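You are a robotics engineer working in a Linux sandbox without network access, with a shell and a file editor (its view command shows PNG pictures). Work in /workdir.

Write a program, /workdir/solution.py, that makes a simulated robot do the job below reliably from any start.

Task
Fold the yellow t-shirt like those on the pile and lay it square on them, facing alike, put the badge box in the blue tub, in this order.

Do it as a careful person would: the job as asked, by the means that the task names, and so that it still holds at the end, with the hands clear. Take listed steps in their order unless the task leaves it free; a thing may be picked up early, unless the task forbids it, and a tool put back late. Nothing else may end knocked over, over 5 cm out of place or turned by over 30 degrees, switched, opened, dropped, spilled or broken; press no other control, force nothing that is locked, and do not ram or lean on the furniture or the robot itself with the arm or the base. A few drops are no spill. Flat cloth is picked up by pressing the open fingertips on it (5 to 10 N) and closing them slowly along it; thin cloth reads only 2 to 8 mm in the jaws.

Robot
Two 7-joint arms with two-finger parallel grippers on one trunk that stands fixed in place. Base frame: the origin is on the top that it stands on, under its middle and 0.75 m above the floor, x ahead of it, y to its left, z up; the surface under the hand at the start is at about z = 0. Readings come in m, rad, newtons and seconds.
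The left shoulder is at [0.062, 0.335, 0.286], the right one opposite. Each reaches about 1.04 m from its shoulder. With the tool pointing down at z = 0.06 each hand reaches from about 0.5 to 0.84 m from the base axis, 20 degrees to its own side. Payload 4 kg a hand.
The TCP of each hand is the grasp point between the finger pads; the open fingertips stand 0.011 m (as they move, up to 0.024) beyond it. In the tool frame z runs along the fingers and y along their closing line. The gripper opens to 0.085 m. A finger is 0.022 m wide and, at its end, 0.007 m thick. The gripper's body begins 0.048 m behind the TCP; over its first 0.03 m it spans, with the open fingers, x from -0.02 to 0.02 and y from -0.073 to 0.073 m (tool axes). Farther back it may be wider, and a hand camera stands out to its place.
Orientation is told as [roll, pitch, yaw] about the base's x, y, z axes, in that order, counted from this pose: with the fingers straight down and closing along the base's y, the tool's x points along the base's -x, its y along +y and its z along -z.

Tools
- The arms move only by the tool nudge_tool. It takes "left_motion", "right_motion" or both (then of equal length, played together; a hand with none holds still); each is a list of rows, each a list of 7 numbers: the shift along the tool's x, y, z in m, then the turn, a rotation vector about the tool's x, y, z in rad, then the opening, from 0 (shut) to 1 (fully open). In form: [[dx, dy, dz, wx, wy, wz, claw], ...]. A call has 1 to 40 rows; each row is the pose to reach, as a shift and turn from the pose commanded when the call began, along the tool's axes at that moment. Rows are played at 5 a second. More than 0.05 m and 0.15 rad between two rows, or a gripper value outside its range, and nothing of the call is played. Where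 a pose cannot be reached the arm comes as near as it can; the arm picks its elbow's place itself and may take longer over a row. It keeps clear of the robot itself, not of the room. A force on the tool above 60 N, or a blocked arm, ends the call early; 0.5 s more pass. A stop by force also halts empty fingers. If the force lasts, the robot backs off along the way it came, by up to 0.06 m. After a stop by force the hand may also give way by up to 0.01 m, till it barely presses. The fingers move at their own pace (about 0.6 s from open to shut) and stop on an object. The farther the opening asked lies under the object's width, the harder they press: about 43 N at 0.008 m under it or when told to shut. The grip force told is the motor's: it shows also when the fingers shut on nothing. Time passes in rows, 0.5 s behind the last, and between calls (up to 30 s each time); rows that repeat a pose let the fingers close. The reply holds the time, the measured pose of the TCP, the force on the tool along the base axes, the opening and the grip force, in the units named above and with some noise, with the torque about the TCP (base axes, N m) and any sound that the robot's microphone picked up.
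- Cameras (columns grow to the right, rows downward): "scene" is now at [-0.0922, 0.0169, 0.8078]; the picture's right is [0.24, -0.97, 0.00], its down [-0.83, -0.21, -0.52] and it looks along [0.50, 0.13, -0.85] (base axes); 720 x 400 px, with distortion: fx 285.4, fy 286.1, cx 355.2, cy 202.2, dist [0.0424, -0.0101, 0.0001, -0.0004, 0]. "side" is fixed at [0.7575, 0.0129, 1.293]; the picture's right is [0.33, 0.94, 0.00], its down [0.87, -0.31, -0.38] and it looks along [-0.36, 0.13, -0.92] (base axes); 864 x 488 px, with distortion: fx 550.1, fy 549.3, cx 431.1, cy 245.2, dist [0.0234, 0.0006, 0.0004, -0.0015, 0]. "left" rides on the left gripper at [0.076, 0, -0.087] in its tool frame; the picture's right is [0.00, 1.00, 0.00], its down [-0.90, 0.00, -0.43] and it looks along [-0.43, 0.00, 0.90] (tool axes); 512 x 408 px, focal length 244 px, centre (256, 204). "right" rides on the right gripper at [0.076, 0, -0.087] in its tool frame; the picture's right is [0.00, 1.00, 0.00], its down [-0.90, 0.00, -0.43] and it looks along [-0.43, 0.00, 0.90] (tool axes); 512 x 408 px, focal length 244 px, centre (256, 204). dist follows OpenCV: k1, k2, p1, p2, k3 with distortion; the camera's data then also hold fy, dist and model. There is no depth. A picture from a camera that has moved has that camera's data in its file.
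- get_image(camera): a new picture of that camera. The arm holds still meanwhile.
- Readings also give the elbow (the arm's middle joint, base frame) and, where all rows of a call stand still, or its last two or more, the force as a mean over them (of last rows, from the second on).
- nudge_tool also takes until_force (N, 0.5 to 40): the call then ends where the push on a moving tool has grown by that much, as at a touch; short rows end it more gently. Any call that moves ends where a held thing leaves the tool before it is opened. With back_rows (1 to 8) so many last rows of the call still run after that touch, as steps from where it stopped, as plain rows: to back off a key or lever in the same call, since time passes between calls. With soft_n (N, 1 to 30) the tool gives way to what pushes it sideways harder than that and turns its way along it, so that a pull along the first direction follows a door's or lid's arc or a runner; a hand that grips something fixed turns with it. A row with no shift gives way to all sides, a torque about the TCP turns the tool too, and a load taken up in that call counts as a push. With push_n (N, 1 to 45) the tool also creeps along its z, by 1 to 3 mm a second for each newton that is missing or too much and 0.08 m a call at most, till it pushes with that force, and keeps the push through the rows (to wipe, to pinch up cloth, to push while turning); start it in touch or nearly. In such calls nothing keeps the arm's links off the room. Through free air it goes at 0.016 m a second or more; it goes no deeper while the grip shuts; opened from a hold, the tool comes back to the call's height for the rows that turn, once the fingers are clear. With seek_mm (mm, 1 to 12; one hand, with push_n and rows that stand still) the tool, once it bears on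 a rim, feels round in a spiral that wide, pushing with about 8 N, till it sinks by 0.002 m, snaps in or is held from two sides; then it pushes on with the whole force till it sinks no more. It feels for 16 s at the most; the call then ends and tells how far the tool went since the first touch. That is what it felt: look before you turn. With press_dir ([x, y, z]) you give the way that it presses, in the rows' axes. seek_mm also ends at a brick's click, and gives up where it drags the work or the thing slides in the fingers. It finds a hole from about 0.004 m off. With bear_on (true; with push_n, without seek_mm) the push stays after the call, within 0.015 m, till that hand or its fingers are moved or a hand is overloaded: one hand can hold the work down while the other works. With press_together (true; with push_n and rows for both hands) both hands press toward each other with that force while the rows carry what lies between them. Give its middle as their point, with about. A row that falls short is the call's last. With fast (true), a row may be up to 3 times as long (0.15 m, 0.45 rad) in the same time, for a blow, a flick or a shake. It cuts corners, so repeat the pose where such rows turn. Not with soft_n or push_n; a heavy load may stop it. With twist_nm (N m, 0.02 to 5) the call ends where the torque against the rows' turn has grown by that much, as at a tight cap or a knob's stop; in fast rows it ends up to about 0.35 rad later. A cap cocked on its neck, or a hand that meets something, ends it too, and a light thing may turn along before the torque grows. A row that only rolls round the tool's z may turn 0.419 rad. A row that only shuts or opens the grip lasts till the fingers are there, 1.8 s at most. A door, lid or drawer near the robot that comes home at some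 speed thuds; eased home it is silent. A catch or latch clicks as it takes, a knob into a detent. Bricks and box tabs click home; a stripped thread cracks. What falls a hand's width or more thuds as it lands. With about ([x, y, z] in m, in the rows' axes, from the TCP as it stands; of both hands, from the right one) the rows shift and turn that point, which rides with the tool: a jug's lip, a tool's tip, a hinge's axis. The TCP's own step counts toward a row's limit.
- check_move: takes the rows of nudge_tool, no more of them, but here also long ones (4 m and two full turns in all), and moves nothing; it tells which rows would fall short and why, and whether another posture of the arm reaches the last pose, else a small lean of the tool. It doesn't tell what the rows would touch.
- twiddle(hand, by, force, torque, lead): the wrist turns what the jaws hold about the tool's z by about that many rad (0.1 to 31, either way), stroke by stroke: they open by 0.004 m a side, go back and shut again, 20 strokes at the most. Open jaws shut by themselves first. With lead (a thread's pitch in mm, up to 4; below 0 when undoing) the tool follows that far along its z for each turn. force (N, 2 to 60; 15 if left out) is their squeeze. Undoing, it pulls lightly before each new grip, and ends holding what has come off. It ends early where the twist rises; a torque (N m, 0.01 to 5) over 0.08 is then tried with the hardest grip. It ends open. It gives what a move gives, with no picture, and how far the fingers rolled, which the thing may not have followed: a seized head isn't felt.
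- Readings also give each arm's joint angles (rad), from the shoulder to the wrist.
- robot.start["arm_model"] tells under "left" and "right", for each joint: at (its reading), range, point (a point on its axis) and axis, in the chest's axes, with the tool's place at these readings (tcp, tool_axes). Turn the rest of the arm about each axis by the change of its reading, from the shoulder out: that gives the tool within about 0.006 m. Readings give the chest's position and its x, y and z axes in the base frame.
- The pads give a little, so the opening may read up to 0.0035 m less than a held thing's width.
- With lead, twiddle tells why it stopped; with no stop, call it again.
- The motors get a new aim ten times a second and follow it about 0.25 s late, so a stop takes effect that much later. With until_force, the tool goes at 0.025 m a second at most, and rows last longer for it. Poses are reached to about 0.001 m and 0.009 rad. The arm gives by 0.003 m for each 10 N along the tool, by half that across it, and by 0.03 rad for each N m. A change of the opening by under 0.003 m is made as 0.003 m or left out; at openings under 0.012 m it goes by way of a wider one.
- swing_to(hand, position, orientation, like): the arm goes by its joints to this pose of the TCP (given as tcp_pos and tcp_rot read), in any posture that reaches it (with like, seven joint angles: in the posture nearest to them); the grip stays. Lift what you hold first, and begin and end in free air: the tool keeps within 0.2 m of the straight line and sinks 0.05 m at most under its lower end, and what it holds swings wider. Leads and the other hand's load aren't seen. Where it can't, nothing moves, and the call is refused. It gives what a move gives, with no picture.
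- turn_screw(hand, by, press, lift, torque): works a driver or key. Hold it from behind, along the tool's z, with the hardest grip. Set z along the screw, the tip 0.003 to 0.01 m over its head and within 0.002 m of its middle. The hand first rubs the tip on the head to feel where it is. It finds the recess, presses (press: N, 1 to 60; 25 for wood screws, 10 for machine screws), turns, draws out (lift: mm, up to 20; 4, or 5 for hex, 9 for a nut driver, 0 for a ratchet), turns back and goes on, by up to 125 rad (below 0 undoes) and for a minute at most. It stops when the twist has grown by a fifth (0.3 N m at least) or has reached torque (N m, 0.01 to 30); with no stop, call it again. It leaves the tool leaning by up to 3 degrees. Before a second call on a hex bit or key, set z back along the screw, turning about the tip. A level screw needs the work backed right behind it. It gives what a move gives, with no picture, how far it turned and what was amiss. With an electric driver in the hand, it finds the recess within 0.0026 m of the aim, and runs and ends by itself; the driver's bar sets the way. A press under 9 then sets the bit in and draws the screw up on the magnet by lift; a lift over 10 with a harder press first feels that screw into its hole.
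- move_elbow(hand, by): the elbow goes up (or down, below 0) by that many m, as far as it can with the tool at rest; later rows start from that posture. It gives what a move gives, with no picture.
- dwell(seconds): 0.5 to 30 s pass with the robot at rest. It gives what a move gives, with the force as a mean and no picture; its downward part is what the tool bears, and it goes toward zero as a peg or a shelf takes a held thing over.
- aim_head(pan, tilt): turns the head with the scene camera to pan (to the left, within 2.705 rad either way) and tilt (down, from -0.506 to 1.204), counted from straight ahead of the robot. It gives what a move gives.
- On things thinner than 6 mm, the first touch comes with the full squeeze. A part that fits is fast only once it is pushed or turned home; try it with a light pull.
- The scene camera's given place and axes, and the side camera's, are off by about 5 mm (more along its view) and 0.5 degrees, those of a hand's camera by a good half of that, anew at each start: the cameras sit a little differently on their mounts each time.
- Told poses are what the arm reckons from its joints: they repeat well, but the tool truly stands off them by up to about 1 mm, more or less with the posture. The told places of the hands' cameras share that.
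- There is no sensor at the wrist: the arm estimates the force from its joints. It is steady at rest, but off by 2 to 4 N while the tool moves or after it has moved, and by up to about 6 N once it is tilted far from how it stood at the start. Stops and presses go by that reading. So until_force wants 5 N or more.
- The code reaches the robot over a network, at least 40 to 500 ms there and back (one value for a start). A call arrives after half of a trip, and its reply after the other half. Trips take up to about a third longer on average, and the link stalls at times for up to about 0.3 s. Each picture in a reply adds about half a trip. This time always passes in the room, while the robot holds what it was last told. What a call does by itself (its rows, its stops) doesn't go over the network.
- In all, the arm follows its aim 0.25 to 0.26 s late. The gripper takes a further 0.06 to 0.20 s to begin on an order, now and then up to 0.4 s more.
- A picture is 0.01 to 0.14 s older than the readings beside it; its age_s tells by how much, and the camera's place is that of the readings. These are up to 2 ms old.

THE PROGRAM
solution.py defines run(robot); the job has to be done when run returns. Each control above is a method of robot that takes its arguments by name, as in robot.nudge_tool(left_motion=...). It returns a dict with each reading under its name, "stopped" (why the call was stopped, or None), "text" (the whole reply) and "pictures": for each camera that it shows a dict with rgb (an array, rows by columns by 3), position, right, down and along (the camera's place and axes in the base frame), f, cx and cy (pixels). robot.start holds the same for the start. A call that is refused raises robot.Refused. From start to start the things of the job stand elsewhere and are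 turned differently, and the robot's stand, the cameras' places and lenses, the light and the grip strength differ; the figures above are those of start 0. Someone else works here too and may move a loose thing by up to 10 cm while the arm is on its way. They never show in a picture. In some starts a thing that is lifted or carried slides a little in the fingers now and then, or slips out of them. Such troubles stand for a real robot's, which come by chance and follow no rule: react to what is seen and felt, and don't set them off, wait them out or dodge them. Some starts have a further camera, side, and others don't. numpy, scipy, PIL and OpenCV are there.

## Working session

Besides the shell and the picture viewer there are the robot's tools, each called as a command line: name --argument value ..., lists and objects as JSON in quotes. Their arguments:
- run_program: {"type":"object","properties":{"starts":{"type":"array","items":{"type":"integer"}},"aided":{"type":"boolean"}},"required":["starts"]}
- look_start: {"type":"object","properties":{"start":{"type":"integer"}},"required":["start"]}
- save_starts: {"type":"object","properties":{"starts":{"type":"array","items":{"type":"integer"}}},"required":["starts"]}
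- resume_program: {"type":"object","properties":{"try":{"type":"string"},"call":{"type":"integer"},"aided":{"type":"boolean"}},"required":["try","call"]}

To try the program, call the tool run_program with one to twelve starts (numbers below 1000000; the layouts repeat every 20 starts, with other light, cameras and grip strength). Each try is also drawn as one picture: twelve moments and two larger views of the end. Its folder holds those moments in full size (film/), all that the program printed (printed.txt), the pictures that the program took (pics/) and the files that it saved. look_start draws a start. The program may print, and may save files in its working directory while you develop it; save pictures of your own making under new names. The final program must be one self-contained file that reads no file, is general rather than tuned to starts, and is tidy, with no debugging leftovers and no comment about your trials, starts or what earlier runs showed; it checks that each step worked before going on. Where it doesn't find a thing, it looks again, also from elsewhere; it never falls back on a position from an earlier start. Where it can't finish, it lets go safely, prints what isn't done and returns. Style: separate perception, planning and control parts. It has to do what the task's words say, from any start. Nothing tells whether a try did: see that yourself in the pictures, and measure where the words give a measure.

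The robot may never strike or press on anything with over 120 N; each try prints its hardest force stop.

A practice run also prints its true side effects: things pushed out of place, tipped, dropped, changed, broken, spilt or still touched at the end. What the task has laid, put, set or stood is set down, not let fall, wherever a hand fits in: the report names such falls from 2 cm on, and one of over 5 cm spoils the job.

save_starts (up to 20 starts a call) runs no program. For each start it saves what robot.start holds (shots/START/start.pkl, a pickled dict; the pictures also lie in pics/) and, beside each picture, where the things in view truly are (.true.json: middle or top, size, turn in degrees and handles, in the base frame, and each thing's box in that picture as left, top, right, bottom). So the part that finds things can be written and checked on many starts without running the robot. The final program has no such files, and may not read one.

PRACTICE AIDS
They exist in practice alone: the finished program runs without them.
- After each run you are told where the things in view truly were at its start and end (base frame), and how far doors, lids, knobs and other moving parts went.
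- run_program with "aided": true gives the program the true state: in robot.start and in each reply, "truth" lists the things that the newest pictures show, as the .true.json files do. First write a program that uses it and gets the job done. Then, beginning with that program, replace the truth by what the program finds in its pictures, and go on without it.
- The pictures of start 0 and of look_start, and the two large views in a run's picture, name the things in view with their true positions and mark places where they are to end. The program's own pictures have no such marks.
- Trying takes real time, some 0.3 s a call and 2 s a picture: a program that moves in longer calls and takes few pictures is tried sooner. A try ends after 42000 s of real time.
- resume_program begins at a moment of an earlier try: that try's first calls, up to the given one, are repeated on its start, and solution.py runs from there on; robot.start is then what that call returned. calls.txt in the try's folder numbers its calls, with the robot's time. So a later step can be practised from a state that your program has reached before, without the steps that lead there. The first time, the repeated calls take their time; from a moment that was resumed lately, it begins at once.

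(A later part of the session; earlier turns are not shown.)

```bash
cd /workdir; cat src/b_perception.py
```

```text
# ================================================================ perception

CELL = 0.002
EDGE_DROP = 0.014               # the rounded edges of a folded shirt lie this far under its top


def yellowness(rgb):
    r, g, b = np.moveaxis(rgb, -1, 0)
    return (np.minimum(r, g) - b) / (np.maximum(r, g) + 10) * (g < 1.1 * r)


def is_yellow(rgb):
    return yellowness(rgb) > 0.3


def inkiness(rgb):
    """From 0 on plain yellow cloth to 1 on its print."""
    yellow = yellowness(rgb)
    return np.clip(1.3 - 1.5 * yellow / np.median(yellow[yellow > 0.3]), 0, 1) if (yellow > 0.3).any() else 0 * yellow


def is_red(rgb):
    r, g, b = np.moveaxis(rgb, -1, 0)
    return (r > 1.7 * g + 8) & (r > 1.6 * b + 8) & (g - b < 0.3 * (r - b))


def is_blue(rgb):
    r, g, b = np.moveaxis(rgb, -1, 0)
    return (b > 1.6 * r + 5) & (b > 1.15 * g)


def largest_patch(mask, least=1):
    """The largest connected patch of a mask; empty if it has fewer than `least` cells."""
    labels, count = ndimage.label(mask)
    sizes = np.bincount(labels.ravel(), minlength=2)[1:]
    return labels == (1 + sizes.argmax() if count and sizes.max() >= least else -1)


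class View:
    """A picture with its camera. `clear` tells the pixels that no limb hides.

    For a camera on a hand, `gap` is the opening of that hand's fingers.
    """

    def __init__(self, picture, limbs, gap=None):
        self.on_hand = gap is not None
        self.rgb = cv2.GaussianBlur(np.asarray(picture['rgb'], np.float32), (0, 0), 0.7)
        self.position = np.array(picture['position'], float)
        self.axes = np.array([picture['right'], picture['down'], picture['along']], float)
        self.focal = np.array([picture['f'], picture.get('fy', picture['f'])], float)
        self.centre = np.array([picture['cx'], picture['cy']], float)
        self.distortion = np.array(picture.get('dist', np.zeros(5)), float)
        height, width = self.rgb.shape[:2]
        pixels = np.dstack(np.meshgrid(np.arange(1.5, width, 4), np.arange(1.5, height, 4)))
        flat = cv2.undistortPoints(((pixels - self.centre) / self.focal).reshape(-1, 1, 2), np.eye(3), self.distortion)
        across, down = np.moveaxis(flat.reshape(pixels.shape), -1, 0)
        rays = np.dstack([across, down, np.ones_like(down)]) @ self.axes
        rays /= np.linalg.norm(rays, axis=-1, keepdims=True)
        hidden = np.zeros(down.shape, bool)
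        if self.on_hand:
            hidden = (down > 0.115) & ((abs(across) > 3.6 * gap - 0.03) | (down > 0.5))
        for a, b, radius in limbs:
            for offset in np.linspace(a, b, 12) - self.position:
                hidden |= rays @ offset > np.sqrt(max(offset @ offset - radius ** 2, 0))
        self.clear = cv2.resize(np.uint8(~hidden), (width, height), interpolation=cv2.INTER_NEAREST)

    def project(self, points):
        local = (np.asarray(points, float) - self.position) @ self.axes.T
        x, y = np.moveaxis(np.clip(local[..., :2] / np.maximum(local[..., 2:], 1e-6), -20, 20), -1, 0)
        k1, k2, p1, p2, k3 = self.distortion
        square = np.minimum(x * x + y * y, 3.5)
        gain = 1 + square * (k1 + square * (k2 + square * k3))
        return np.stack([x * gain + 2 * p1 * x * y + p2 * (square + 2 * x * x),
                         y * gain + 2 * p2 * x * y + p1 * (square + 2 * y * y)], -1) * self.focal + self.centre

    def sample(self, points, image=None):
        """The picture's colours, or another image's values, at a two-dimensional array of points."""
        pixels = self.project(points).astype(np.float32)
        return cv2.remap(self.rgb if image is None else image, pixels, None, cv2.INTER_LINEAR)

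    def sees(self, points):
        return self.sample(points, self.clear.astype(np.float32)) > 0.99

    def without(self, block):
        """The picture with a block blacked out."""
        corners = block.corners(0.012)
        rim = np.linspace(corners, np.roll(corners, 1, 0), 20).reshape(-1, 2)
        points = np.vstack([at_height(rim, z) for z in (block.foot, block.top + 0.012)])
        points = points[(points - self.position) @ self.axes[2] > 0.05]
        if len(points) < 3:
            return self.rgb
        hull = cv2.convexHull(np.rint(self.project(points)).astype(np.int32))
        return cv2.fillPoly(self.rgb.copy(), [hull], (0, 0, 0))


# ---------------------------------------------------------------- rigid things

def find_block(view, colour, size, foot, zone):
    """Fit a block's silhouette to the largest patch of a colour within a zone of the table, or None."""
    points = grid(*zone, CELL)
    tops = at_height(points, foot + size[2])
    coloured = colour(view.sample(tops)) & view.sees(tops)
    closed = ndimage.binary_fill_holes(ndimage.binary_closing(np.pad(coloured, 6), iterations=5))[6:-6, 6:-6]
    patch = largest_patch(ndimage.binary_opening(closed, iterations=5), 0.3 * size[0] * size[1] / CELL ** 2)
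    if not patch.any():
        return None
    patch = ndimage.binary_dilation(patch, iterations=3) & coloured
    hull = cv2.convexHull(points[patch].astype(np.float32))[:, 0]
    normals = direction(np.arange(0, 360, 5)).T
    extents = (hull @ normals.T).max(0) + CELL / 2

    def misfit(p):
        rays = Block(*p[:3], size, foot).vertices() - view.position
        seen = view.position[:2] + rays[:, :2] * (foot + size[2] - view.position[2]) / rays[:, 2:]
        return (seen @ normals.T).max(0) - p[3] - extents     # p[3] allows for blur and round corners

    best = min((least_squares(misfit, [*hull.mean(0), angle, 0], loss='soft_l1', f_scale=0.002, x_scale='jac')
                for angle in (-60, 0, 60)), key=lambda result: result.cost)
    found = Block(*best.x[:2], wrap(best.x[2], 180), size, foot)
    whole = view.sees(at_height(found.corners(0.004), found.top)[None]).all()
    return found if whole and np.median(abs(best.fun)) < 0.004 and abs(best.x[3]) < 0.09 * size[0] else None


def find_rim(view, size, near, reach, angles):
    """The rectangular rim near a point along which the picture gets darker inward, or None."""
    cell = 0.003 if size[0] > 0.2 else 0.0015
    extent = reach + norm(size[:2]) / 2 + 0.01
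    points = at_height(grid(near - extent, near + extent, cell), size[2])
    shade = np.log(view.sample(points).max(-1) + 10)
    slopes = [ndimage.gaussian_filter(shade, 1.0, order=order) for order in ((1, 0), (0, 1))]
    usable = ndimage.binary_erosion(view.sees(points), iterations=3) & ~ndimage.binary_dilation(
        is_red(view.sample(points)) | is_yellow(view.sample(points)), iterations=3)
    steps = np.arange(-reach, reach + 1e-9, cell)
    first = int(round((extent - reach) / cell))
    best = (0.0, None)
    for angle in angles:
        corners = Block(0, 0, angle, size).corners(-cell)
        scores = []
        for a, b in zip(corners, np.roll(corners, -1, 0)):
            outward = unit(a + b)
            slope = (slopes[0] * outward[0] + slopes[1] * outward[1]) * usable
            edge = np.maximum(slope / (abs(slope) + 0.06), -0.1)
            cells = np.rint(np.linspace(0.88 * a + 0.12 * b, 0.12 * a + 0.88 * b, 20) / cell).astype(int) + first
            scores.append(np.mean([edge[i:i + len(steps), j:j + len(steps)] for i, j in cells], 0))
        score = np.mean(scores, 0)
        i, j = np.unravel_index(score.argmax(), score.shape)
        if score[i, j] > best[0]:
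            best = (score[i, j], Block(near[0] + steps[i], near[1] + steps[j], angle, size))
    return best[1] if best[0] > 0.3 else None


def find_pile(view, zone, top):
    """The rectangle round the folded shirts, with its first axis from the collar to the fold, or None."""
    points = grid(*zone, CELL)
    edges = at_height(points, top - EDGE_DROP)
    yellow = ndimage.binary_opening(is_yellow(view.sample(edges)) & view.sees(edges), iterations=3)
    patch = ndimage.binary_fill_holes(largest_patch(yellow, 0.04 / CELL ** 2))
    if not patch.any():
        return None
    centre, sides, angle = cv2.minAreaRect(points[patch].astype(np.float32))
    pile = Block(*centre, angle + 90 * (sides[1] > sides[0]), (max(sides) + CELL, min(sides) + CELL, top))
    whole = view.sees(at_height(pile.corners(0.004), top - EDGE_DROP)[None]).all()
    marks = find_marks(view, pile)
    if not whole or marks is None or patch.sum() * CELL ** 2 < 0.8 * sides[0] * sides[1]:
        return None
    lettering, stripe = pile.local(marks)
    return Block(*centre, wrap(pile.angle + 180 * (stripe[0] < lettering[0])), pile.size)


def find_marks(view, pile):
    """The middles of the topmost print and of the red stripe under its lettering, or None."""
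    points = pile.world(grid(-0.36 * pile.size[:2], 0.36 * pile.size[:2], CELL))
    colours = view.sample(at_height(points, pile.top))
    ink = ndimage.binary_opening(~is_yellow(colours))
    stripe = largest_patch(colours[..., 0] > 1.9 * colours[..., 1], 10)
    return np.array([points[ink].mean(0), points[stripe].mean(0)]) if ink.any() and stripe.any() else None


def read_print(view, pile):
    """The ink on the pile's topmost shirt, over the cells of PRINT_ZONE."""
    return inkiness(view.sample(at_height(collar_place(pile).world(grid(*PRINT_ZONE, CELL)), pile.top)))


# ---------------------------------------------------------------- the hanging shirt

def hanging_cloth(view, grip, pile):
    """The points that look like cloth on the upright plane through a grip that faces the camera."""
    across = direction(heading(grip - view.position) + 90)
    plane = grid((-0.25, 0.04), (0.25, grip[2]), 0.003)
    points = np.dstack([grip[:2] + plane[..., :1] * across, plane[..., 1]])
    return points[largest_patch(ndimage.binary_opening(is_yellow(view.sample(points, view.without(pile)))), 60)]


def lowest_part(cloth, rise):
    """The middle of the lowest lobe of hanging cloth, `rise` above its end."""
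    end = cloth[cloth[:, 2] < cloth[:, 2].min() + 0.004].mean(0)
    level = cloth[abs(cloth[:, 2] - end[2] - rise) < 0.004]
    apart = np.linalg.norm(level - end, axis=1)
    return level[apart < apart.min() + 0.012].mean(0)


def hanging_tip(level_view, head_view, grip, pile, rise, depth):
    """Where to grip the lowest lobe, `rise` above its end, or None.

    A level view gives the line to it and the head a stretch of that line. The point of this stretch
    is taken that is nearest to `depth` beyond the plumb line of the grip.
    """
    cloth = hanging_cloth(level_view, grip, pile)
    if not len(cloth):
        return None
    spot = lowest_part(cloth, rise)
    sight = unit(spot - level_view.position)
    depths = np.arange(-0.14, 0.14, 0.002)
    colours = head_view.without(pile)
    for slack in (0.0, 0.01, 0.025):
        hits = is_yellow(head_view.sample(spot + np.outer(depths, sight)[None] + (0, 0, slack), colours))
        stretch = depths[largest_patch(hits[0], 4)]
        if len(stretch):
            margin = min(0.024, np.ptp(stretch) / 2)
            return spot + sight * np.clip(depth, stretch[0] + margin, stretch[-1] - margin)
    return None


def shows_print(view, stance):
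    """Whether a shirt that hangs from its shoulders at a stance has its print toward a camera."""
    plane = grid((-0.1, -0.3), (0.1, -0.03), 0.003)
    points = np.dstack([stance[:2] + plane[..., :1] * direction(stance[3]), stance[2] + plane[..., 1]])
    yellow = is_yellow(view.sample(points))
    ink = ndimage.binary_fill_holes(yellow) & ~yellow & view.sees(points)
    return ink.sum() * 0.003 ** 2 > 0.001


# ---------------------------------------------------------------- the lying shirt

class Cloth:
    """The shirt as seen from above, each spot taken from the best view of it; `pile` is left out."""

    def __init__(self, views, pile, height=0.004):
        self.points = grid(*TABLE, CELL)
        points = at_height(self.points, height)
        colours = np.zeros(points.shape, np.float32)
        coarseness = np.full(points.shape[:2], np.inf)
        for view in views:
            distance = np.linalg.norm(points - view.position, axis=-1) * (1 if view.on_hand else 10)
            better = view.sees(points) & (distance < coarseness)
            colours[better] = view.sample(points, view.without(pile) if pile else None)[better]
            coarseness[better] = distance[better]
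        self.seen = np.isfinite(coarseness)
        yellow = ndimage.binary_opening(is_yellow(colours), iterations=2)
        self.mask = ndimage.binary_fill_holes(largest_patch(yellow, 0.004 / CELL ** 2))
        self.area = self.mask.sum() * CELL ** 2
        bare = np.pad(self.seen & ~self.mask, 1)
        self.outside_by = CELL * (ndimage.distance_transform_edt(~self.mask)
                                  - ndimage.distance_transform_edt(~bare)[1:-1, 1:-1])
        self.ink = np.float32(inkiness(colours) * (self.mask & self.seen & (self.outside_by < -0.01)))

    @staticmethod
    def _read(layer, points):
        cells = (np.atleast_2d(points) - TABLE[0]) / CELL
        return ndimage.map_coordinates(layer, np.moveaxis(cells, -1, 0), output=float, order=1, mode='nearest')

    def distance(self, points):
        """How far points lie outside the cloth; negative on it."""
        return self._read(self.outside_by, points)

    def thickest_spot(self):
        return self.points.reshape(-1, 2)[ndimage.distance_transform_edt(self.mask).argmax()]

    def edge(self, point, outward, reach=0.06):
        """Where the cloth ends on the way outward through a point."""
        line = point + np.outer(np.arange(reach, -reach, -0.001), outward)
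        return line[np.argmax(np.r_[self.distance(line)[:-1] < 0, True])]

    def find_neck(self):
        """The shirt's place by the outline of its neck and shoulders, or None."""
        line = top_edge(np.linspace(-0.13, 0.13, 27))

        def misfits(origins, angle):
            on, under = (origins[..., None, :] + Place(0, 0, angle).world(part - top_edge(0.0))
                         for part in (line, line[::3] + (0, 0.03)))
            return np.concatenate([self.distance(on), np.maximum(self.distance(under) + 0.015, 0),
                                   0.02 * (1 - self._read(self.seen.view(np.uint8), on))], -1)

        rim = self.points[self.mask & (self.outside_by > -1.5 * CELL)][::2]
        if not len(rim):
            return None
        angles = np.arange(0, 360, 5)
        costs = np.array([np.linalg.norm(misfits(rim, angle), axis=-1) for angle in angles])
        best = min((least_squares(lambda p: misfits(p[:2], p[2]), [*rim[costs[i].argmin()], angles[i]],
                                  x_scale=(1, 1, 500)) for i in costs.min(1).argsort()[:8]), key=lambda fit: fit.cost)
        self.neck_misfit = norm(best.fun) / np.sqrt(len(line))
        return Place(*Place(*best.x).world(-top_edge(0.0)), wrap(best.x[2])) if self.neck_misfit < 0.0035 else None

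    def find_hem(self, toward):
        """The shirt's place by its hem, which is the cloth's end toward some heading, or None."""
        points = self.points[self.mask]
        if not len(points):
            return None
        left, right = (points[(points @ direction(toward + turn)).argmax()] for turn in (45, -45))
        if not 0.8 < norm(right - left) / (2 * HALF_WIDTH) < 1.1:
            return None
        rough = Place(*(left + right) / 2, heading(right - left))
        left, right = (self.edge(rough.world((u, 0)), rough.axes[1], 0.04) for u in (-0.16, 0.16))
        hem = Place(*(left + right) / 2, heading(right - left))
        return Place(*hem.world((0, -SHIRT_LENGTH)), hem.angle) if abs(wrap(hem.angle + 90 - toward)) < 25 else None

    def find_print(self, ink):
        """The shirt's place by its print, whose ink is given, or None."""
        middle = PRINT_ZONE.mean(0)
        cells = grid(*PRINT_ZONE, CELL) - middle
        centred = np.float32(ink - ink.mean())

        def peak(angle):
            turn = cv2.getRotationMatrix2D(tuple((np.array(ink.shape[::-1]) - 1) / 2), float(angle), 1.0)
            scores = cv2.filter2D(self.ink, -1, cv2.warpAffine(centred, turn, ink.shape[::-1]))
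            return scores.max(), *self.points.reshape(-1, 2)[scores.argmax()], angle

        def unlikeness(p):
            seen = self._read(self.ink, Place(*p).world(cells))
            return 1 - unit((seen - seen.mean()).ravel()) @ unit(centred.ravel())

        start = np.array(max(map(peak, range(0, 360, 8)))[1:])
        best = minimize(unlikeness, start, method='Nelder-Mead',
                        options={'initial_simplex': start + np.vstack([np.zeros(3), np.diag([0.004, 0.004, 3])]),
                                 'xatol': 0.1, 'fatol': 1e-4})
        self.print_misfit = best.fun
        return Place(*Place(*best.x).world(-middle), wrap(best.x[2])) if best.fun < 0.5 else None


def fold_misfits(cloth, place, length):
    """By how much the cloth reaches beyond the line of the cross fold, on both sides of the chest."""
    return np.array([place.local(cloth.edge(place.world((u, length)), place.axes[1], 0.1))[1] - length
                     for u in (-0.12, 0.12)])


def is_halved(cloth, place, pile):
    """Whether the shirt lies with its chest flat and its cross fold where the pile's shirts have theirs."""
    length = pile.size[0]
    chest = place.world(grid((-0.15, 0.055), (0.15, length - 0.03), 0.01))
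    return (abs(fold_misfits(cloth, place, length)).max() < 0.025 and abs(wrap(place.angle)) < 25
            and (cloth.distance(chest) < 0).mean() > 0.98)


def lies_square(cloth, place, pile):
    """Whether the shirt on the pile has its print over the pile's print, and nothing sticks out."""
    target, middle = collar_place(pile), PRINT_ZONE.mean(0)
    offset = abs(target.local(place.world(middle)) - middle).max()
    overhang = (abs(pile.local(cloth.points[cloth.mask])) - pile.size[:2] / 2).max()
    return offset < 0.02 and abs(wrap(place.angle - target.angle)) < 7 and overhang < 0.025
```

```bash
cd /workdir; cat src/d_control.py src/e_desk.py
```

```text
# ================================================================ control

class Rig:
    """Both arms and the head, driven through waypoints."""

    def __init__(self, robot):
        self.robot = robot
        self.state = robot.start
        self.now = {}
        for hand in HANDS:
            self.now[hand] = np.array([0, 0, 0, 0, 90, 180, min(self.gap(hand), OPEN)], float)
            self._adopt_measured(hand)

    def _order(self, control, **arguments):
        try:
            self.state = control(**arguments)
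        except self.robot.Refused as refusal:
            raise Trouble(f'the robot refused a move ({refusal})') from refusal

    def gap(self, hand):
        return float(self.state[hand + '_width'])

    def holds_cloth(self, hand):
        return self.now[hand][6] == 0 and self.gap(hand) > 0.0003

    def force(self, hand):
        return np.array(self.state[hand + '_force'], float)

    def tip(self, hand):
        return self.now[hand][:3].copy()

    def _measured(self, hand):
        axes = Rotation.from_euler('xyz', self.state[hand + '_tcp_rot']).as_matrix() @ FINGERS_DOWN
        return np.array(self.state[hand + '_tcp_pos']) + TIP * axes[:, 2], axes

    def _adopt_measured(self, hand):
        tip, axes = self._measured(hand)
        guess = self.now[hand][3:6].copy()

        def misfit(angles):
            return np.r_[Rotation.from_matrix(axes.T @ tool_axes(*angles)).as_rotvec(), 5e-4 * (angles - guess)]

        self.now[hand] = np.r_[tip, least_squares(misfit, guess).x, self.now[hand][6]]

    def swing(self, hand, waypoint):
        """Go to a waypoint by the joints, into the posture with the elbow up."""
        axes = tool_axes(*waypoint[3:6])
        self._order(self.robot.swing_to, hand=hand, position=(waypoint[:3] - TIP * axes[:, 2]).tolist(),
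                    orientation=Rotation.from_matrix(axes @ FINGERS_DOWN).as_euler('xyz').tolist(),
                    like=[-float(np.radians(waypoint[3])) * SIDE[hand], 0.3, 0.0, 1.5, 0.0, 1.3, 0.0])
        self.now[hand] = np.r_[waypoint[:6], self.now[hand][6]]
        self._adopt_measured(hand)

    def unwind(self, hand, waypoint):
        """Swing to a waypoint, or to one near it if the robot finds no way there."""
        for shift in ((0, 0, 0), (0, 0, -0.06), (-0.06, 0, -0.03), (-0.03, -0.08, -0.03)):
            try:
                return self.swing(hand, upright(hand, waypoint[:3] + shift))
            except Trouble as trouble:
                print(f'Trying again: {trouble}.')
        raise Trouble(f'the {hand} arm cannot be unwound')

    def settle(self, goals):
        """Go to waypoints with empty hands, and straighten an arm that has wound itself up."""
        self.hop(goals)
        for hand, waypoint in goals.items():
            joints = self.state[hand + '_joint angles']
            if joints[1] < -0.1 or max(abs(joints[2]), abs(joints[4])) > 1.3:
                self.unwind(hand, waypoint)
                self.hop({hand: waypoint})

    def _rows(self, hand, track):
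        """Rows for nudge_tool, and whether they are too long for plain rows."""
        track = np.vstack([self.now[hand], track])
        axes = np.array([tool_axes(*waypoint[3:6]) for waypoint in track])
        tcps = track[:, :3] - TIP * axes[:, :, 2]
        turns = Rotation.from_matrix(axes[0].T @ axes)
        too_long = (np.linalg.norm(np.diff(tcps, axis=0), axis=1).max() > 0.049
                    or (turns[:-1].inv() * turns[1:]).magnitude().max() > 0.145)
        rows = np.c_[(tcps - tcps[0]) @ axes[0], turns.as_rotvec(), np.clip(track[:, 6] / OPEN, 0, 1)]
        return rows[1:].tolist(), bool(too_long)

    def _split_sharp_turns(self, tracks):
        """The tracks with rows put in wherever one row would turn a tool too far."""
        full = {hand: np.vstack([self.now[hand], track]) for hand, track in tracks.items()}
        turns = [Rotation.from_matrix([tool_axes(*waypoint[3:6]) for waypoint in track]) for track in full.values()]
        parts = np.ceil(np.max([(r[:-1].inv() * r[1:]).magnitude() for r in turns], 0) / 0.36 + 1e-9)
        return {hand: resample(track, parts, 1) for hand, track in full.items()}

    def play(self, tracks, **options):
        """Play one waypoint a row; tell whether the hands arrived. Options go to nudge_tool."""
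        tracks = self._split_sharp_turns(tracks)
        for first in range(0, len(next(iter(tracks.values()))), 40):
            arguments = dict(options)
            for hand, track in tracks.items():
                arguments[hand + '_motion'], too_long = self._rows(hand, track[first:first + 40])
                if too_long:
                    arguments['fast'] = True
            self._order(self.robot.nudge_tool, **arguments)
            arrived = not self.state['stopped']
            for hand, track in tracks.items():
                self.now[hand] = track[first:first + 40][-1].copy()
                tip, axes = self._measured(hand)
                askew = Rotation.from_matrix(axes.T @ tool_axes(*self.now[hand][3:6])).magnitude()
                arrived = arrived and norm(tip - self.tip(hand)) < 0.015 and askew < 0.08
            for hand in tracks:
                astray = norm(self._measured(hand)[0] - self.tip(hand)) > 0.003 and norm(self.force(hand)) < 4
                if options or astray or not arrived:
                    self._adopt_measured(hand)
            if not arrived:
                return False
        return True

    def try_move(self, *legs, speed=0.4, calm=1, **options):
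        """Play legs in turn. A leg maps hands to waypoints and may set its 'speed' and least 'rows'."""
        hands = [hand for hand in HANDS if any(hand in leg for leg in legs)]
        keys, rows = [np.array([self.now[hand] for hand in hands])], []
        for leg in legs:
            keys.append(np.array([leg.get(hand, last) for hand, last in zip(hands, keys[-1])]))
            step = keys[-1] - keys[-2]
            turn = abs(np.c_[step[:, 3:6], step[:, 3] - step[:, 5]]).max()
            travel = np.linalg.norm(step[:, :3], axis=1).max() / (leg.get('speed', speed) * ROW_TIME)
            rows.append(np.ceil(max(leg.get('rows', 1), travel, turn / 16) - 1e-6))
        track = resample(np.reshape(keys, (len(keys), -1)), rows, calm)
        return self.play({hand: track[:, 7 * i:7 * i + 7] for i, hand in enumerate(hands)}, **options)

    def move(self, *legs, **options):
        if not self.try_move(*legs, **options):
            raise Trouble('an arm did not get to its place')

    def hop(self, goals, *legs, clearance=0.11):
        """Go to waypoints by way of a safe height, then play further legs."""
        def raised(waypoints):
            return {hand: shifted(waypoints[hand], (0, 0, max(clearance - waypoints[hand][2], 0))) for hand in goals}

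        route = [leg for leg, end in ((raised(self.now), self.now), (raised(goals), goals))
                 if any(end[hand][2] < clearance - 0.005 for hand in goals)]
        self.move(*route, goals, *legs)

    def carry(self, hold, *stances, speed=0.3, calm=6):
        """Take a two-handed hold through stances, easing in from the tools' present poses."""
        tracks = hold.tracks(stances, speed, calm)
        for hand, track in tracks.items():
            fade = np.linspace(1, 0, min(len(track), 8) + 1)[1:, None]
            track[:len(fade), :6] += fade * (self.now[hand] - hold.waypoints(hold.stance)[hand])[:6]
        hold.stance = np.array(stances[-1], float)
        if not self.play(tracks):
            raise Trouble('the hands did not get to their place with the shirt')

    def withdraw(self):
        """Take the open hands up and aside."""
        self.hop({hand: upright(hand, (0.42, 0.35 * SIDE[hand], 0.35), gap=OPEN) for hand in HANDS})

    def _limbs(self, camera):
        """Capsules round the parts of the arms that may stand in a camera's way."""
        limbs = []
        for hand in HANDS:
            if hand != camera:
                tip, axes = self._measured(hand)
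                elbow, wrist = np.array(self.state[hand + '_elbow']), tip - WRIST_TO_TIP * axes[:, 2]
                palm = tip - 0.11 * axes[:, 2]
                limbs += [(at_height(SHOULDER[hand], 0), SHOULDER[hand], 0.06), (SHOULDER[hand], elbow, 0.075),
                          (elbow, wrist, 0.07), (wrist, palm, 0.06), (palm, palm + 0.08 * axes[:, 0], 0.06),
                          (palm, tip - 0.02 * axes[:, 2], 0.04 + self.gap(hand) / 2)]
        return limbs

    def look(self, camera):
        picture = self.robot.get_image(camera=camera)['pictures'][camera]
        return View(picture, self._limbs(camera), self.gap(camera) if camera in HANDS else None)

    def aim_head(self, point):
        offset = np.asarray(point, float) - HEAD
        self._order(self.robot.aim_head, pan=float(np.arctan2(offset[1], offset[0])),
                    tilt=float(np.arctan2(-offset[2], norm(offset[:2]))))


# ================================================================ the job: the rigid things

LEFT_ZONE = np.array([[0.1, 0.3], [0.76, 0.94]])    # where the pile, the box and the tub are sought
RIGHT_ZONE = np.array([[0.2, -0.45], [0.6, 0.05]])  # where the basket's middle is sought
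BASKET_ASIDE = -0.375           # y of the basket's middle while the shirt is spread out
PILE_NEAR = 0.325               # y of the pile's middle where both hands reach over it
FREE_UP_TO = 0.40               # y up to which the table is needed for the shirt
OTHER_LOOKS = (((0.0, 0.0), 0.0), ((0.03, -0.06), 0.08), ((-0.06, 0.05), 0.08), ((0.0, -0.12), 0.14))


class Desk:
    """Finds the rigid things, makes room among them, puts them back and moves the box."""

    def __init__(self, rig):
        self.rig = rig
        self.pile = self.basket = self.box = self.tray = self.tub = None
        self.homes = {}
        self.ink = None                 # the print on the pile's topmost shirt
        self.shirt_end = TABLE[0, 1]    # y up to which yellow cloth is not the pile's

    # ---------------------------------------------------------------- finding

    def search(self, hand, name, point, height, finder, yaw=0.0):
        for shift, rise in OTHER_LOOKS:
            self.rig.hop({hand: viewpoint(hand, np.add(point, shift), height + rise, yaw)})
            found = finder(self.rig.look(hand))
            if found is not None:
                return found
        raise Trouble(f'the {name} is not to be seen')

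    def find_pile(self, near, top):
        zone = (np.maximum(near - (0.3, 0.25), (0.0, self.shirt_end)), np.minimum(near + (0.3, 0.25), TABLE[1] + 0.02))
        self.pile = self.search('left', 'pile', near, 0.4, lambda view: find_pile(view, zone, top), 90.0)
        return self.pile

    def find_basket(self):
        middle = RIGHT_ZONE.mean(0)
        self.basket = self.search('right', 'basket', self.basket.origin if self.basket else middle, 0.42,
                                  lambda view: find_rim(view, BASKET, middle, 0.25, np.arange(-40, 41, 2)))
        return self.basket

    def find_small_thing(self, name, last, colour, size, foot):
        """Find the box or the tub from close by; if it is not known yet, from afar first."""
        def finder(view):
            return find_block(view, colour, size, foot, LEFT_ZONE)

        last = last or self.search('left', name, LEFT_ZONE.mean(0) + (0.17, 0), 0.36, finder)
        return self.search('left', name, last.origin, 0.2, finder)

    def find_box(self):
        self.box = self.find_small_thing('badge box', self.box, is_red, BOX, FLOOR_THICKNESS)
        return self.box

    def find_tub(self):
        self.tub = self.find_small_thing('blue tub', self.tub, is_blue, TUB, 0.0)
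        return self.tub

    def find_tray(self):
        near = (self.tray or self.box).origin
        self.tray = self.search('left', 'tray', near, 0.22,
                                lambda view: find_rim(view, TRAY, near, 0.11, np.arange(-90, 90, 4)))
        return self.tray

    def survey(self):
        """Find everything, and feel how high the pile is."""
        self.rig.unwind('right', viewpoint('right', RIGHT_ZONE.mean(0), 0.42))
        self.rig.unwind('left', viewpoint('left', LEFT_ZONE.mean(0) + (0.17, 0), 0.36))
        self.rig.aim_head((0.55, 0.085, 0.07))
        self.find_tub()
        self.find_box()
        self.find_tray()
        pile = self.find_pile(LEFT_ZONE.mean(0) + (-0.04, 0.1), 0.04)
        above = upright('left', at_height(pile.origin, pile.top + 0.04), 0.0)
        self.rig.hop({'left': above})
        self.rig.try_move({'left': shifted(above, (0, 0, -0.07))}, speed=0.025, until_force=6)
        self.homes['pile'] = self.find_pile(pile.origin, self.rig.tip('left')[2]).origin.copy()
        self.ink = read_print(self.rig.look('left'), self.pile)

    # ---------------------------------------------------------------- sliding

    def push(self, hand, x, start, end, z, yaw):
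        """Push along y with both open fingertips."""
        down, there = (upright(hand, (x, y, z - tip_shortfall(OPEN)), yaw, OPEN) for y in (start, end))
        back = shifted(there, (0, 0.012 * np.sign(start - end), 0))
        self.rig.hop({hand: shifted(down, (0, 0, 0.08))}, clearance=0.18)
        self.rig.try_move({hand: down}, speed=0.025, until_force=8)
        if self.rig.tip(hand)[2] < down[2] + 0.003:
            self.rig.move({hand: down}, {hand: there, 'speed': 0.1}, {hand: back}, {hand: shifted(back, (0, 0, 0.18))})

    def slide_basket(self, y):
        """Push the basket's left wall from outside or inside till its middle is at y."""
        for _ in range(4):
            basket = self.find_basket()
            self.homes.setdefault('basket', basket.origin.copy())
            if abs(basket.origin[1] - y) < 0.022:
                return
            side = np.sign(basket.origin[1] - y)
            wall = basket.origin[1] + BASKET[1] / 2
            end = y + BASKET[1] / 2 + side * (FINGER_WIDTH / 2 + 0.002)
            self.push('right', basket.origin[0], wall + side * 0.035, end, 0.016, 90.0)
            basket.origin[1] = y
        raise Trouble('the basket does not slide')

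    def slide_board(self, y):
        """Push the board under the pile till its middle is at y."""
        for _ in range(4):
            x, now = self.find_pile(self.pile.origin, self.pile.top).origin
            if abs(now - y) < 0.035:
                return
            side = np.sign(now - y)
            edge = side * (BOARD[1] + FINGER_WIDTH) / 2
            self.push('left', x, now + edge + side * 0.025, y + edge, 0.0015, 90.0 * side)
            self.pile.origin[1] += y - now
        raise Trouble('the board does not slide')

    def slide_tray(self, goal):
        """Drag the tray to a point by the box that stands in it."""
        for _ in range(4):
            tray = self.find_tray()
            self.homes.setdefault('tray', tray.origin.copy())
            if norm(tray.origin - goal) < 0.015:
                return
            self.grip_box()
            if not tray.covers(self.box.origin, -0.02):
                self.set_box_down(tray)
            grip = self.rig.now['left']
            play = 0.011 * unit(goal - tray.origin)
            ends = [upright('left', at_height(point, grip[2]), grip[3] - grip[5], grip[6]) for point in (goal + play, goal)]
            self.rig.move(*({'left': end} for end in ends), speed=0.06)
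            self.let_box_go()
            tray.origin, self.box.origin = goal, goal
        raise Trouble('the tray does not slide')

    def make_room(self):
        corners = np.vstack([self.tray.corners(), self.box.corners()])
        board_end = Block(*self.pile.origin, self.pile.angle, BOARD).corners()[:, 0].max()
        if corners[:, 0].min() < board_end + 0.01 or corners[:, 1].min() < FREE_UP_TO:
            extent = np.ptp(self.tray.corners(), axis=0) / 2
            self.slide_tray(np.array([max(self.tray.origin[0], board_end + 0.025 + extent[0]),
                                      self.tub.corners()[:, 1].min() - 0.012 - extent[1]]))
        self.slide_basket(BASKET_ASIDE)

    def put_back(self):
        self.rig.withdraw()
        self.slide_board(self.homes['pile'][1])
        self.slide_basket(self.homes['basket'][1])
        if 'tray' in self.homes:
            self.slide_tray(self.homes['tray'])

    def let_go(self):
        """Stand the box on whatever is under it, if it is in the hand, and lift the hands."""
        if self.holds_box():
            self.rig.try_move({'left': shifted(self.rig.now['left'], (0, 0, -0.07))}, speed=0.02, until_force=6)
            self.let_box_go()
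        self.rig.withdraw()

    # ---------------------------------------------------------------- the box

    def holds_box(self):
        gap = self.rig.gap('left')
        return abs(gap - BOX[1]) < 0.007 and self.rig.state['left_grip_force'] > 5

    def grip_box(self):
        for _ in range(5):
            box = self.find_box()
            yaw = easy_yaw('left', box.origin, box.angle)
            above, down = (upright('left', at_height(box.origin, z), yaw, OPEN) for z in (box.top + 0.02, 0.014))
            self.rig.hop({'left': above})
            again = find_block(self.rig.look('left'), is_red, BOX, FLOOR_THICKNESS, LEFT_ZONE)
            if again is None or norm(again.origin - box.origin) > 0.01:
                continue
            if self.rig.try_move({'left': down}, speed=0.025, until_force=8):
                self.rig.move({'left': shifted(down, gap=BOX[1] - 0.004), 'rows': 4}, {'rows': 2})
                if self.holds_box():
                    return
            self.let_box_go()
        raise Trouble('the badge box cannot be gripped')

    def set_box_down(self, vessel):
        """Carry the box low over the rims and lower it into the tray or the tub till it stands."""
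        grip = self.rig.now['left'].copy()
        over = upright('left', at_height(vessel.origin, grip[2] + TUB[2] + 0.008),
                       easy_yaw('left', vessel.origin, vessel.angle), grip[6])
        self.rig.move({'left': shifted(grip, (0, 0, over[2] - grip[2]))}, {'left': over}, speed=0.12)
        if not self.holds_box():
            raise Trouble('the badge box slipped out')
        self.rig.try_move({'left': shifted(over, (0, 0, grip[2] - over[2] - 0.008))}, speed=0.02, until_force=6)
        if self.rig.tip('left')[2] > grip[2] + 0.02:
            self.rig.hop({'left': shifted(grip, (0, 0, 0.01))}, {'left': grip, 'speed': 0.03}, clearance=over[2])
            raise Trouble('the badge box did not go in')
        self.box.origin = vessel.origin.copy()

    def let_box_go(self):
        loose = shifted(self.rig.now['left'], gap=max(self.rig.gap('left'), BOX[1] + 0.014))
        self.rig.move({'left': loose}, {'rows': 2}, {'left': shifted(loose, (0, 0, 0.09)), 'speed': 0.15})

    def put_box_in_tub(self):
        for _ in range(4):
            tub = self.find_tub()
            if tub.covers(self.find_box().origin, -0.015):
                return
            self.grip_box()
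            try:
                self.set_box_down(tub)
            except Trouble as trouble:
                print(f'Trying again: {trouble}.')
            self.let_box_go()
        raise Trouble('the badge box does not stay in the tub')
```

```bash
cd /workdir; cat dev/tail.py dev/b1.py dev/d1.py dev/pick.py dev/real.py; ls sim runs; cat sim/z3.py
```

```text
# ======================================================================== DEV ONLY
import json as _json, os as _os, time as _time, traceback as _tb, pickle as _pickle
np.set_printoptions(precision=3, suppress=True, linewidth=200)
_LOG = open('log.txt', 'w'); _J = open('calls.jsonl', 'w')
try: LANE = int(_os.getcwd().rsplit('start', 1)[1].split('_')[0])
except Exception: LANE = 0
_print = print
def log(*a):
    _LOG.write(' '.join(map(str, a)) + '\n'); _LOG.flush()
def print(*a):
    log('PRINT', *a); _print(*a)
class Stop(BaseException): pass
class Proxy:
    def __init__(s, robot):
        s.r = robot; s.start = robot.start; s.Refused = robot.Refused; s.n = 0; s.t = robot.start.get('t', 0); s.side = 'side' in robot.start.get('pictures', {}) or _os.path.exists('pics/000_side.png')
        s.truth = {}; s.deadline = DEADLINE; s.note('start', {}, {k: v for k, v in robot.start.items() if k != 'arm_model'})
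    def note(s, name, kw, r):
        _J.write(_json.dumps({'n': s.n, 'name': name, 'kw': kw, 'r': {k: v for k, v in r.items() if k != 'pictures'}}, default=lambda o: np.asarray(o).tolist()) + '\n'); _J.flush()
        for t in r.get('truth') or []: s.truth[t['name']] = t
    def __getattr__(s, name):
        def call(**kw):
            if _time.time() > s.deadline: raise Stop()
            t = _time.time()
            try: r = getattr(s.r, name)(**kw)
            except s.Refused as e:
                log(f'   REFUSED {name} {e}'); _J.write(_json.dumps({'n': s.n, 'name': name, 'kw': kw, 'refused': str(e)}, default=lambda o: np.asarray(o).tolist()) + '\n'); raise
            s.n += 1; s.note(name, kw, r); hands = [h for h in HANDS if h + '_motion' in kw or kw.get('hand') == h]
            opt = {k: v for k, v in kw.items() if k in ('fast', 'push_n', 'until_force', 'camera')}
            rows = len(kw[hands[0] + '_motion']) if name == 'nudge_tool' else ''
            dt = r.get('t', s.t) - s.t; s.t = r.get('t', s.t)
            log(f"   [{s.n}] {name} {rows} {opt or ''} t={s.t} dt={dt:.1f} real={_time.time() - t:.0f} {_time.strftime('%H:%M')}", ('STOP ' + r['stopped'][:150]) if r.get('stopped') else '')
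            for h in hands:
                log(f"        {h[0]} {np.array(r[h + '_tcp_pos'])} F{np.array(r[h + '_force'])} w={r[h + '_width']} g={r[h + '_grip_force']} q{np.round(r[h + '_joint angles'], 1)}")
            extra = [l for l in r.get('text', '').split('\n') if l and not l.startswith(('t:', 'left_', 'right_', 'chest', 'head pan', 'left joints', 'right joints', 'stopped')) and name != 'get_image']
            if extra: log('        TEXT', ' | '.join(extra)[:400])
            return r
        return call
    def snap(s, *cams):
        for c in cams:
            if c != 'side' or s.side: s.get_image(camera=c)
def brief(x):
    if isinstance(x, Block): return f'B({x.origin} {x.angle:.0f} {x.size})'
    if isinstance(x, Place): return f'P({x.origin} {x.angle:.0f})'
    if isinstance(x, (tuple, list)): return '(' + ','.join(map(brief, x)) + ')'
    if isinstance(x, float): return f'{x:.3f}'
    return str(x) if isinstance(x, (str, int, np.ndarray, type(None), np.bool_)) else ''
PX = None
def trace(owner, name, after=()):
    fn = getattr(owner, name) if owner else globals()[name]
    def w(*a, **k):
        if owner in (Folder, Desk): log(f'> [{PX.n}] {name}')
        try: r = fn(*a, **k)
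        except Trouble as e:
            log(f'< [{PX.n}] t={PX.t} {name} TROUBLE {e}'); raise
        log(f'< [{PX.n}] t={PX.t} {name} {brief(r)}')
        PX.snap(*after)
        return r
    setattr(owner, name, w) if owner else globals().__setitem__(name, w)
def _wrapfind(name, attr):
    fn = getattr(Cloth, name)
    def f(self, *a):
        pl = fn(self, *a); m = getattr(self, attr, 9)
        im = np.dstack([self.mask * 200, self.ink * 255, ~self.seen * 100]).astype(np.uint8)
        if pl: cv2.polylines(im, [np.rint(((pl.world(np.vstack([top_edge(np.linspace(-.374, .374, 60)), [(.235, .25), (.235, .365), (-.235, .365), (-.235, .25)]])) - TABLE[0]) / CELL)[:, ::-1]).astype(np.int32)], True, (0, 255, 255))
        im = im[::-1, ::-1].copy(); cv2.putText(im, f'{LANE}:{PX.n} {name[5:]} {m:.4f}', (4, 350), 0, .8, (0, 255, 0), 2); cv2.imwrite(f'm{PX.n:03d}_{name[5:]}.png', im)
        log(f'  {name} {m:.4f} {brief(pl)} area {self.area:.3f}')
        return pl
    setattr(Cloth, name, f)
_wrapfind('find_neck', 'neck_misfit'); _wrapfind('find_print', 'print_misfit')
def save_state(folder):
    log(f'STATE {PX.n} ' + repr(_pickle.dumps(({k: (v if not isinstance(v, Block) else ('B', *v.origin, v.angle, tuple(v.size), v.foot)) for k, v in folder.desk.__dict__.items() if k not in ('rig', 'ink')}, folder.rig.now, folder.tried)).hex()))
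    np.save('ink.npy', folder.desk.ink)
_run = run
def run(robot):
    global PX
    PX = Proxy(robot); log('LANE', LANE, _time.ctime())
    try: dev_run(PX)
    except Stop: log('STOPPED', _time.ctime())
    except Exception: log(_tb.format_exc())
    log('END', PX.t, _time.ctime())
for _n in ('pick_up', 'find_tip', 'take_tip', 'hand_over', 'take_corners', 'check_on_pile', 'look_closely'): trace(Folder, _n)
trace(Folder, 'pinch', ('left', 'right'))
for _n in ('lay_doubled', 'spread', 'fold_in_half', 'lay_on_pile'): trace(Folder, _n, ('side',))
for _n in ('survey', 'find_basket', 'find_pile', 'find_box', 'find_tray', 'find_tub', 'slide_basket', 'slide_board', 'slide_tray', 'put_box_in_tub'): trace(Desk, _n)
for _n in ('is_halved', 'hanging_tip', 'shows_print', 'lies_square', 'fold_misfits', 'shoulder_spots', 'seam_spots'): trace(None, _n)
_carry = Rig.carry
def _c(self, hold, *st, **k):
    _carry(self, hold, *st, **k); log('   stance', hold.stance, round(hold.span, 3))
    if st[-1][2] > 0.2: PX.snap('side', *(['scene'] if st[-1][0] < .7 else []))
Rig.carry = _c
_pd = Folder.put_down
def _put_down(self):
    log('PUT DOWN'); PX.snap('scene', 'side'); _pd(self)
Folder.put_down = _put_down
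_ns = Folder.next_step
def _nx(self):
    save_state(self); log(f'> [{PX.n}] t={PX.t} next_step'); return _ns(self)
Folder.next_step = _nx
_sq = lies_square
def lies_square(cloth, place, pile):
    t = collar_place(pile); m = PRINT_ZONE.mean(0); L = pile.local(cloth.points[cloth.mask])
    log('  SQUARE offset', t.local(place.world(m)) - m, 'angle', round(wrap(place.angle - t.angle), 1), 'low', L.min(0) + pile.size[:2] / 2, 'high', L.max(0) - pile.size[:2] / 2, _sq(cloth, place, pile))
    for w in (viewpoint('right', pile.origin + (0, -.1), .2, 90.), ):
        pass
    return True
def dev_run(robot): _run(robot)
# cloth-free dry run
for _n in ('pinch', 'spread', 'fold_in_half', 'lay_on_pile', 'release', 'survey'): trace(Folder, _n)
for _n in ('survey', 'find_basket', 'find_pile', 'find_box', 'find_tray', 'find_tub', 'slide_basket', 'slide_board', 'slide_tray', 'put_box_in_tub'): trace(Desk, _n)
Folder.require = lambda *a: None
def fake(place, length):
    c = Cloth.__new__(Cloth); c.points = grid(*TABLE, CELL); L = place.local(c.points); u, v = abs(L[..., 0]), L[..., 1]
    c.mask = (v > np.interp(u, *TOP_EDGE.T)) & (v < length) & ((u < HALF_WIDTH) | ((u < HALF_SPAN) & (v < .25)))
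    c.outside_by = CELL * (ndimage.distance_transform_edt(~c.mask) - ndimage.distance_transform_edt(c.mask)); return c
_play = Rig.play
def _p(self, tracks, **o):
    if 'push_n' in o and LANE % 4 in (1, 2):
        for h, t in tracks.items(): t[:, 2] -= np.arange(1, len(t) + 1) * (.0003 if LANE % 4 == 1 else .001)
    return _play(self, tracks, **o)
Rig.play = _p
def attempt(f, *a):
    try: f(*a)
    except Trouble as e: log('DRY TROUBLE', e)
def dev_run(robot):
    global shows_print
    rig = Rig(robot); desk = Desk(rig); f = Folder(rig, desk); away = LANE % 2
    desk.survey(); desk.make_room(); f.survey()
    shows_print = lambda *a: away
    pl = Place(*((.50, -.07), (.46, -.05), (.48, -.09), (.51, -.06))[LANE % 4], (46, 51, 45, 49)[LANE % 4]); attempt(f.spread, fake(pl, .68), pl); f.survey()
    pl = Place(.79, .12 + .01 * LANE, 90 + LANE) if away else Place(.17 + .01 * LANE, .12, -90 + 3 * LANE)
    f.look_closely(pl); attempt(f.fold_in_half, fake(pl, .68), pl); f.survey()
    pl = Place(FOLD_X + .005 * LANE, COLLAR_Y + .005 * LANE, 2 * LANE - 3); f.look_closely(pl)
    desk.shirt_end = pl.origin[1] + .39; desk.slide_board(max(PILE_NEAR, desk.shirt_end + BOARD[1] / 2)); desk.shirt_end = TABLE[0, 1]
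    attempt(f.lay_on_pile, fake(pl, .365), pl)
    pile = desk.pile
    rig.hop({'right': upright('right', (0.42, -0.2, 0.35), gap=OPEN), 'left': viewpoint('left', pile.origin, 0.42, 90.0)})
    cloth = Cloth([rig.look('left')], None, pile.top); place = cloth.find_print(desk.ink); log('square', lies_square(cloth, place, pile))
    desk.put_back(); desk.put_box_in_tub(); rig.withdraw()
"""pick.py RUN COLS W 'spec' ... ; spec = KEY[+k]:camera[:x0,y0,x1,y1]  -> k-th picture of that camera after the log line matching KEY"""
import sys,re,glob,cv2,numpy as np
sys.path.insert(0,'/workdir/sim'); import mont
run,cols,w=sys.argv[1],int(sys.argv[2]),int(sys.argv[3]); ims=[];labels=[]
lanes=None
if '@' in run: run,l=run.split('@'); lanes=[int(x) for x in l.split(',')]
dirs=sorted(glob.glob(f'/workdir/runs/{run}_*start*'),key=lambda d:int(re.findall(r'start(\d+)',d)[-1]))
for d in dirs:
    lane=int(re.findall(r'start(\d+)',d)[-1])
    if lanes and lane not in lanes: continue
    L=open(d+'/log.txt').read().split('\n')
    for spec in sys.argv[4:]:
        p=spec.split(':'); m=re.match(r'(.*?)(?:#(\d+))?([+-]\d+)?$',p[0]); key,occ,k=m[1],int(m[2] or 0),int(m[3] or 0)
        hit=[l for l in L if re.search(key,l) and re.search(r'\[(\d+)\]',l)]
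        im=None
        if len(hit)>occ:
            n=int(re.search(r'\[(\d+)\]',hit[occ])[1]); fs=sorted(glob.glob(f'{d}/pics/*_{p[1]}.png')); ns=[0]+[int(re.search(r'\[(\d+)\]',l)[1]) for l in L if 'get_image' in l and p[1] in l]
            i=sum(x<=n for x in ns)+k
            if 0<=i<len(fs):
                im=cv2.imread(fs[i]); lab=f'{lane}:{ns[i]}'
                if len(p)>2: x0,y0,x1,y1=map(int,p[2].split(',')); im=im[y0:y1,x0:x1]
        if im is not None: ims.append(im); labels.append(lab)
        elif len(sys.argv)>5: ims.append(np.zeros((10,20,3),np.uint8)); labels.append(str(lane))
mont.montage(ims,cols,w,labels=labels)
"""offline access to real tries: views with limbs, states"""
import json,glob,re,os,sys,numpy as np,cv2
sys.path.insert(0,'/workdir/sim'); import mont
np.set_printoptions(precision=3,suppress=True,linewidth=220)
for _f in sorted(glob.glob('/workdir/src/?_*.py')): exec(compile(open(_f).read(),_f,'exec'))
class Try:
    def __init__(s,run,lane):
        s.dir=glob.glob(f'/workdir/runs/{run}_*start{lane}')[0]; s.lane=lane
        s.calls=[d for d in map(json.loads,open(s.dir+'/calls.jsonl')) if 'r' in d]; s.log=open(s.dir+'/log.txt').read().split('\n')
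        s.files={}
        for cam in('scene','left','right','side'):
            fs=[f for f in sorted(glob.glob(f'{s.dir}/pics/*_{cam}.png')) if not os.path.basename(f).startswith('000_')]
            for d,f in zip([d for d in s.calls if d['name']=='get_image' and d['kw']['camera']==cam],fs): s.files[d['n']]=(cam,f)
    def state(s,n): return [d['r'] for d in s.calls if d['n']<=n and 'left_tcp_pos' in d['r']][-1]
    def truth(s,n,name='yellow t-shirt'): return [t for d in s.calls if d['n']<=n for t in d['r'].get('truth') or [] if t['name']==name][-1]
    def marks(s,key): return [int(re.search(r'\[(\d+)\]',l)[1]) for l in s.log if re.search(key,l) and re.search(r'\[(\d+)\]',l)]
    def rig(s,n):
        r=Rig.__new__(Rig); r.state=s.state(n); return r
    def tip(s,n,h): return s.rig(n)._measured(h)[0]
    def last(s,n,cam): return max(k for k,(c,f) in s.files.items() if k<=n and c==cam)
    def view(s,n,cam=None):
        if cam: n=s.last(n,cam)
        cam,f=s.files[n]; p=json.load(open(f[:-3]+'json')); p['rgb']=cv2.imread(f)[...,::-1]; r=s.rig(n)
        return View(p,r._limbs(cam),r.gap(cam) if cam in HANDS else None)
    def pile(s,n=999):
        l=[l for l in s.log if re.search(r'< .*find_pile B',l) and int(re.search(r'\[(\d+)\]',l)[1])<=n][-1]; v=[float(x) for x in re.findall(r'-?\d+\.?\d*',l.split('B(')[1])]
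        return Block(v[0],v[1],v[2],v[3:6])
runs:
002_start1
003_start0
004_start0
004_start1
004_start10
004_start11
004_start2
004_start3
004_start4
004_start5
004_start6
004_start7
004_start8
004_start9
005_start0
005_start1
005_start2
005_start3
006_start0
006_start1
006_start10
006_start11
006_start2
006_start3
006_start4
006_start5
006_start6
006_start7
006_start8
006_start9
007_start0
007_start1
007_start2
008_start0
008_start1
008_start2
008_start4
008_start7

sim:
a.txt
b.txt
ck.sh
cl.py
cl2.py
cloth.py
devtest.py
go.py
heaps
jit.py
kin.py
lab.py
lab2.py
mont.py
o
old_a_head.py
old_c_control.py
render.py
t0.py
tops.py
two.sh
v.png
v1.png
v2.png
world.py
x0.py
x1.py
x2.py
x2b.py
x3.py
x4.py
x5.py
x6.py
y1.py
y2.py
y3.py
z1.py
z2.py
z3.py
z4.py
from lab2 import *
def corners(R): return ' '.join(str(np.round(R.point(u,.675)[:3],3)) for u in(.225,-.225))
def one(n,hem_top,o=(.49,-.06),ang=47,up=False,lb=.017):
    R,rig,desk,f=setup(n,lb=lb,comp=.03); learn(R,rig,desk); doubled(R,o=o,ang=ang,hem_top=hem_top,up=up)
    ims=[top(R,t=f'{n} start')]
    Folder.lay_doubled=lambda *a:1/0
    sp=f.spread
    def spread(*a):
        r=sp(*a); ims.append(top(R,t='spread')); print(n,'spread',corners(R)); return r
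    f.spread=spread
    pi=f.pinch
    def pinch(*a):
        pi(*a); print(n,'pinch',{h:np.round(R.held_uv(h),2).tolist()[::4] for h in HANDS})
    f.pinch=pinch
    try:
        for k in range(3):
            done=f.next_step(); ims.append(top(R,t=f'{n} {hem_top} {f.tried[-1]} '+(final(R) if done else ''))); print(n,f.tried[-1],corners(R),'ymax',C.POS[:,1].max())
            if done: break
    except Exception as e: print(n,repr(e)); ims.append(top(R,t=repr(e)[:30]+final(R)))
    print([w for w in R.warnings][:12], R.t, R.awake)
    return (ims+[np.zeros((400,480,3),np.uint8)]*4)[:4]
if __name__=='__main__':
    par(one,[(0,1,(.47,-.078),49),(1,1,(.495,-.065),50),(2,1,(.45,-.089),46),(3,0,(.536,-.047),53),(4,0,(.52,-.047),53,True),(5,1,(.49,-.06),50,True)],4,420)
```

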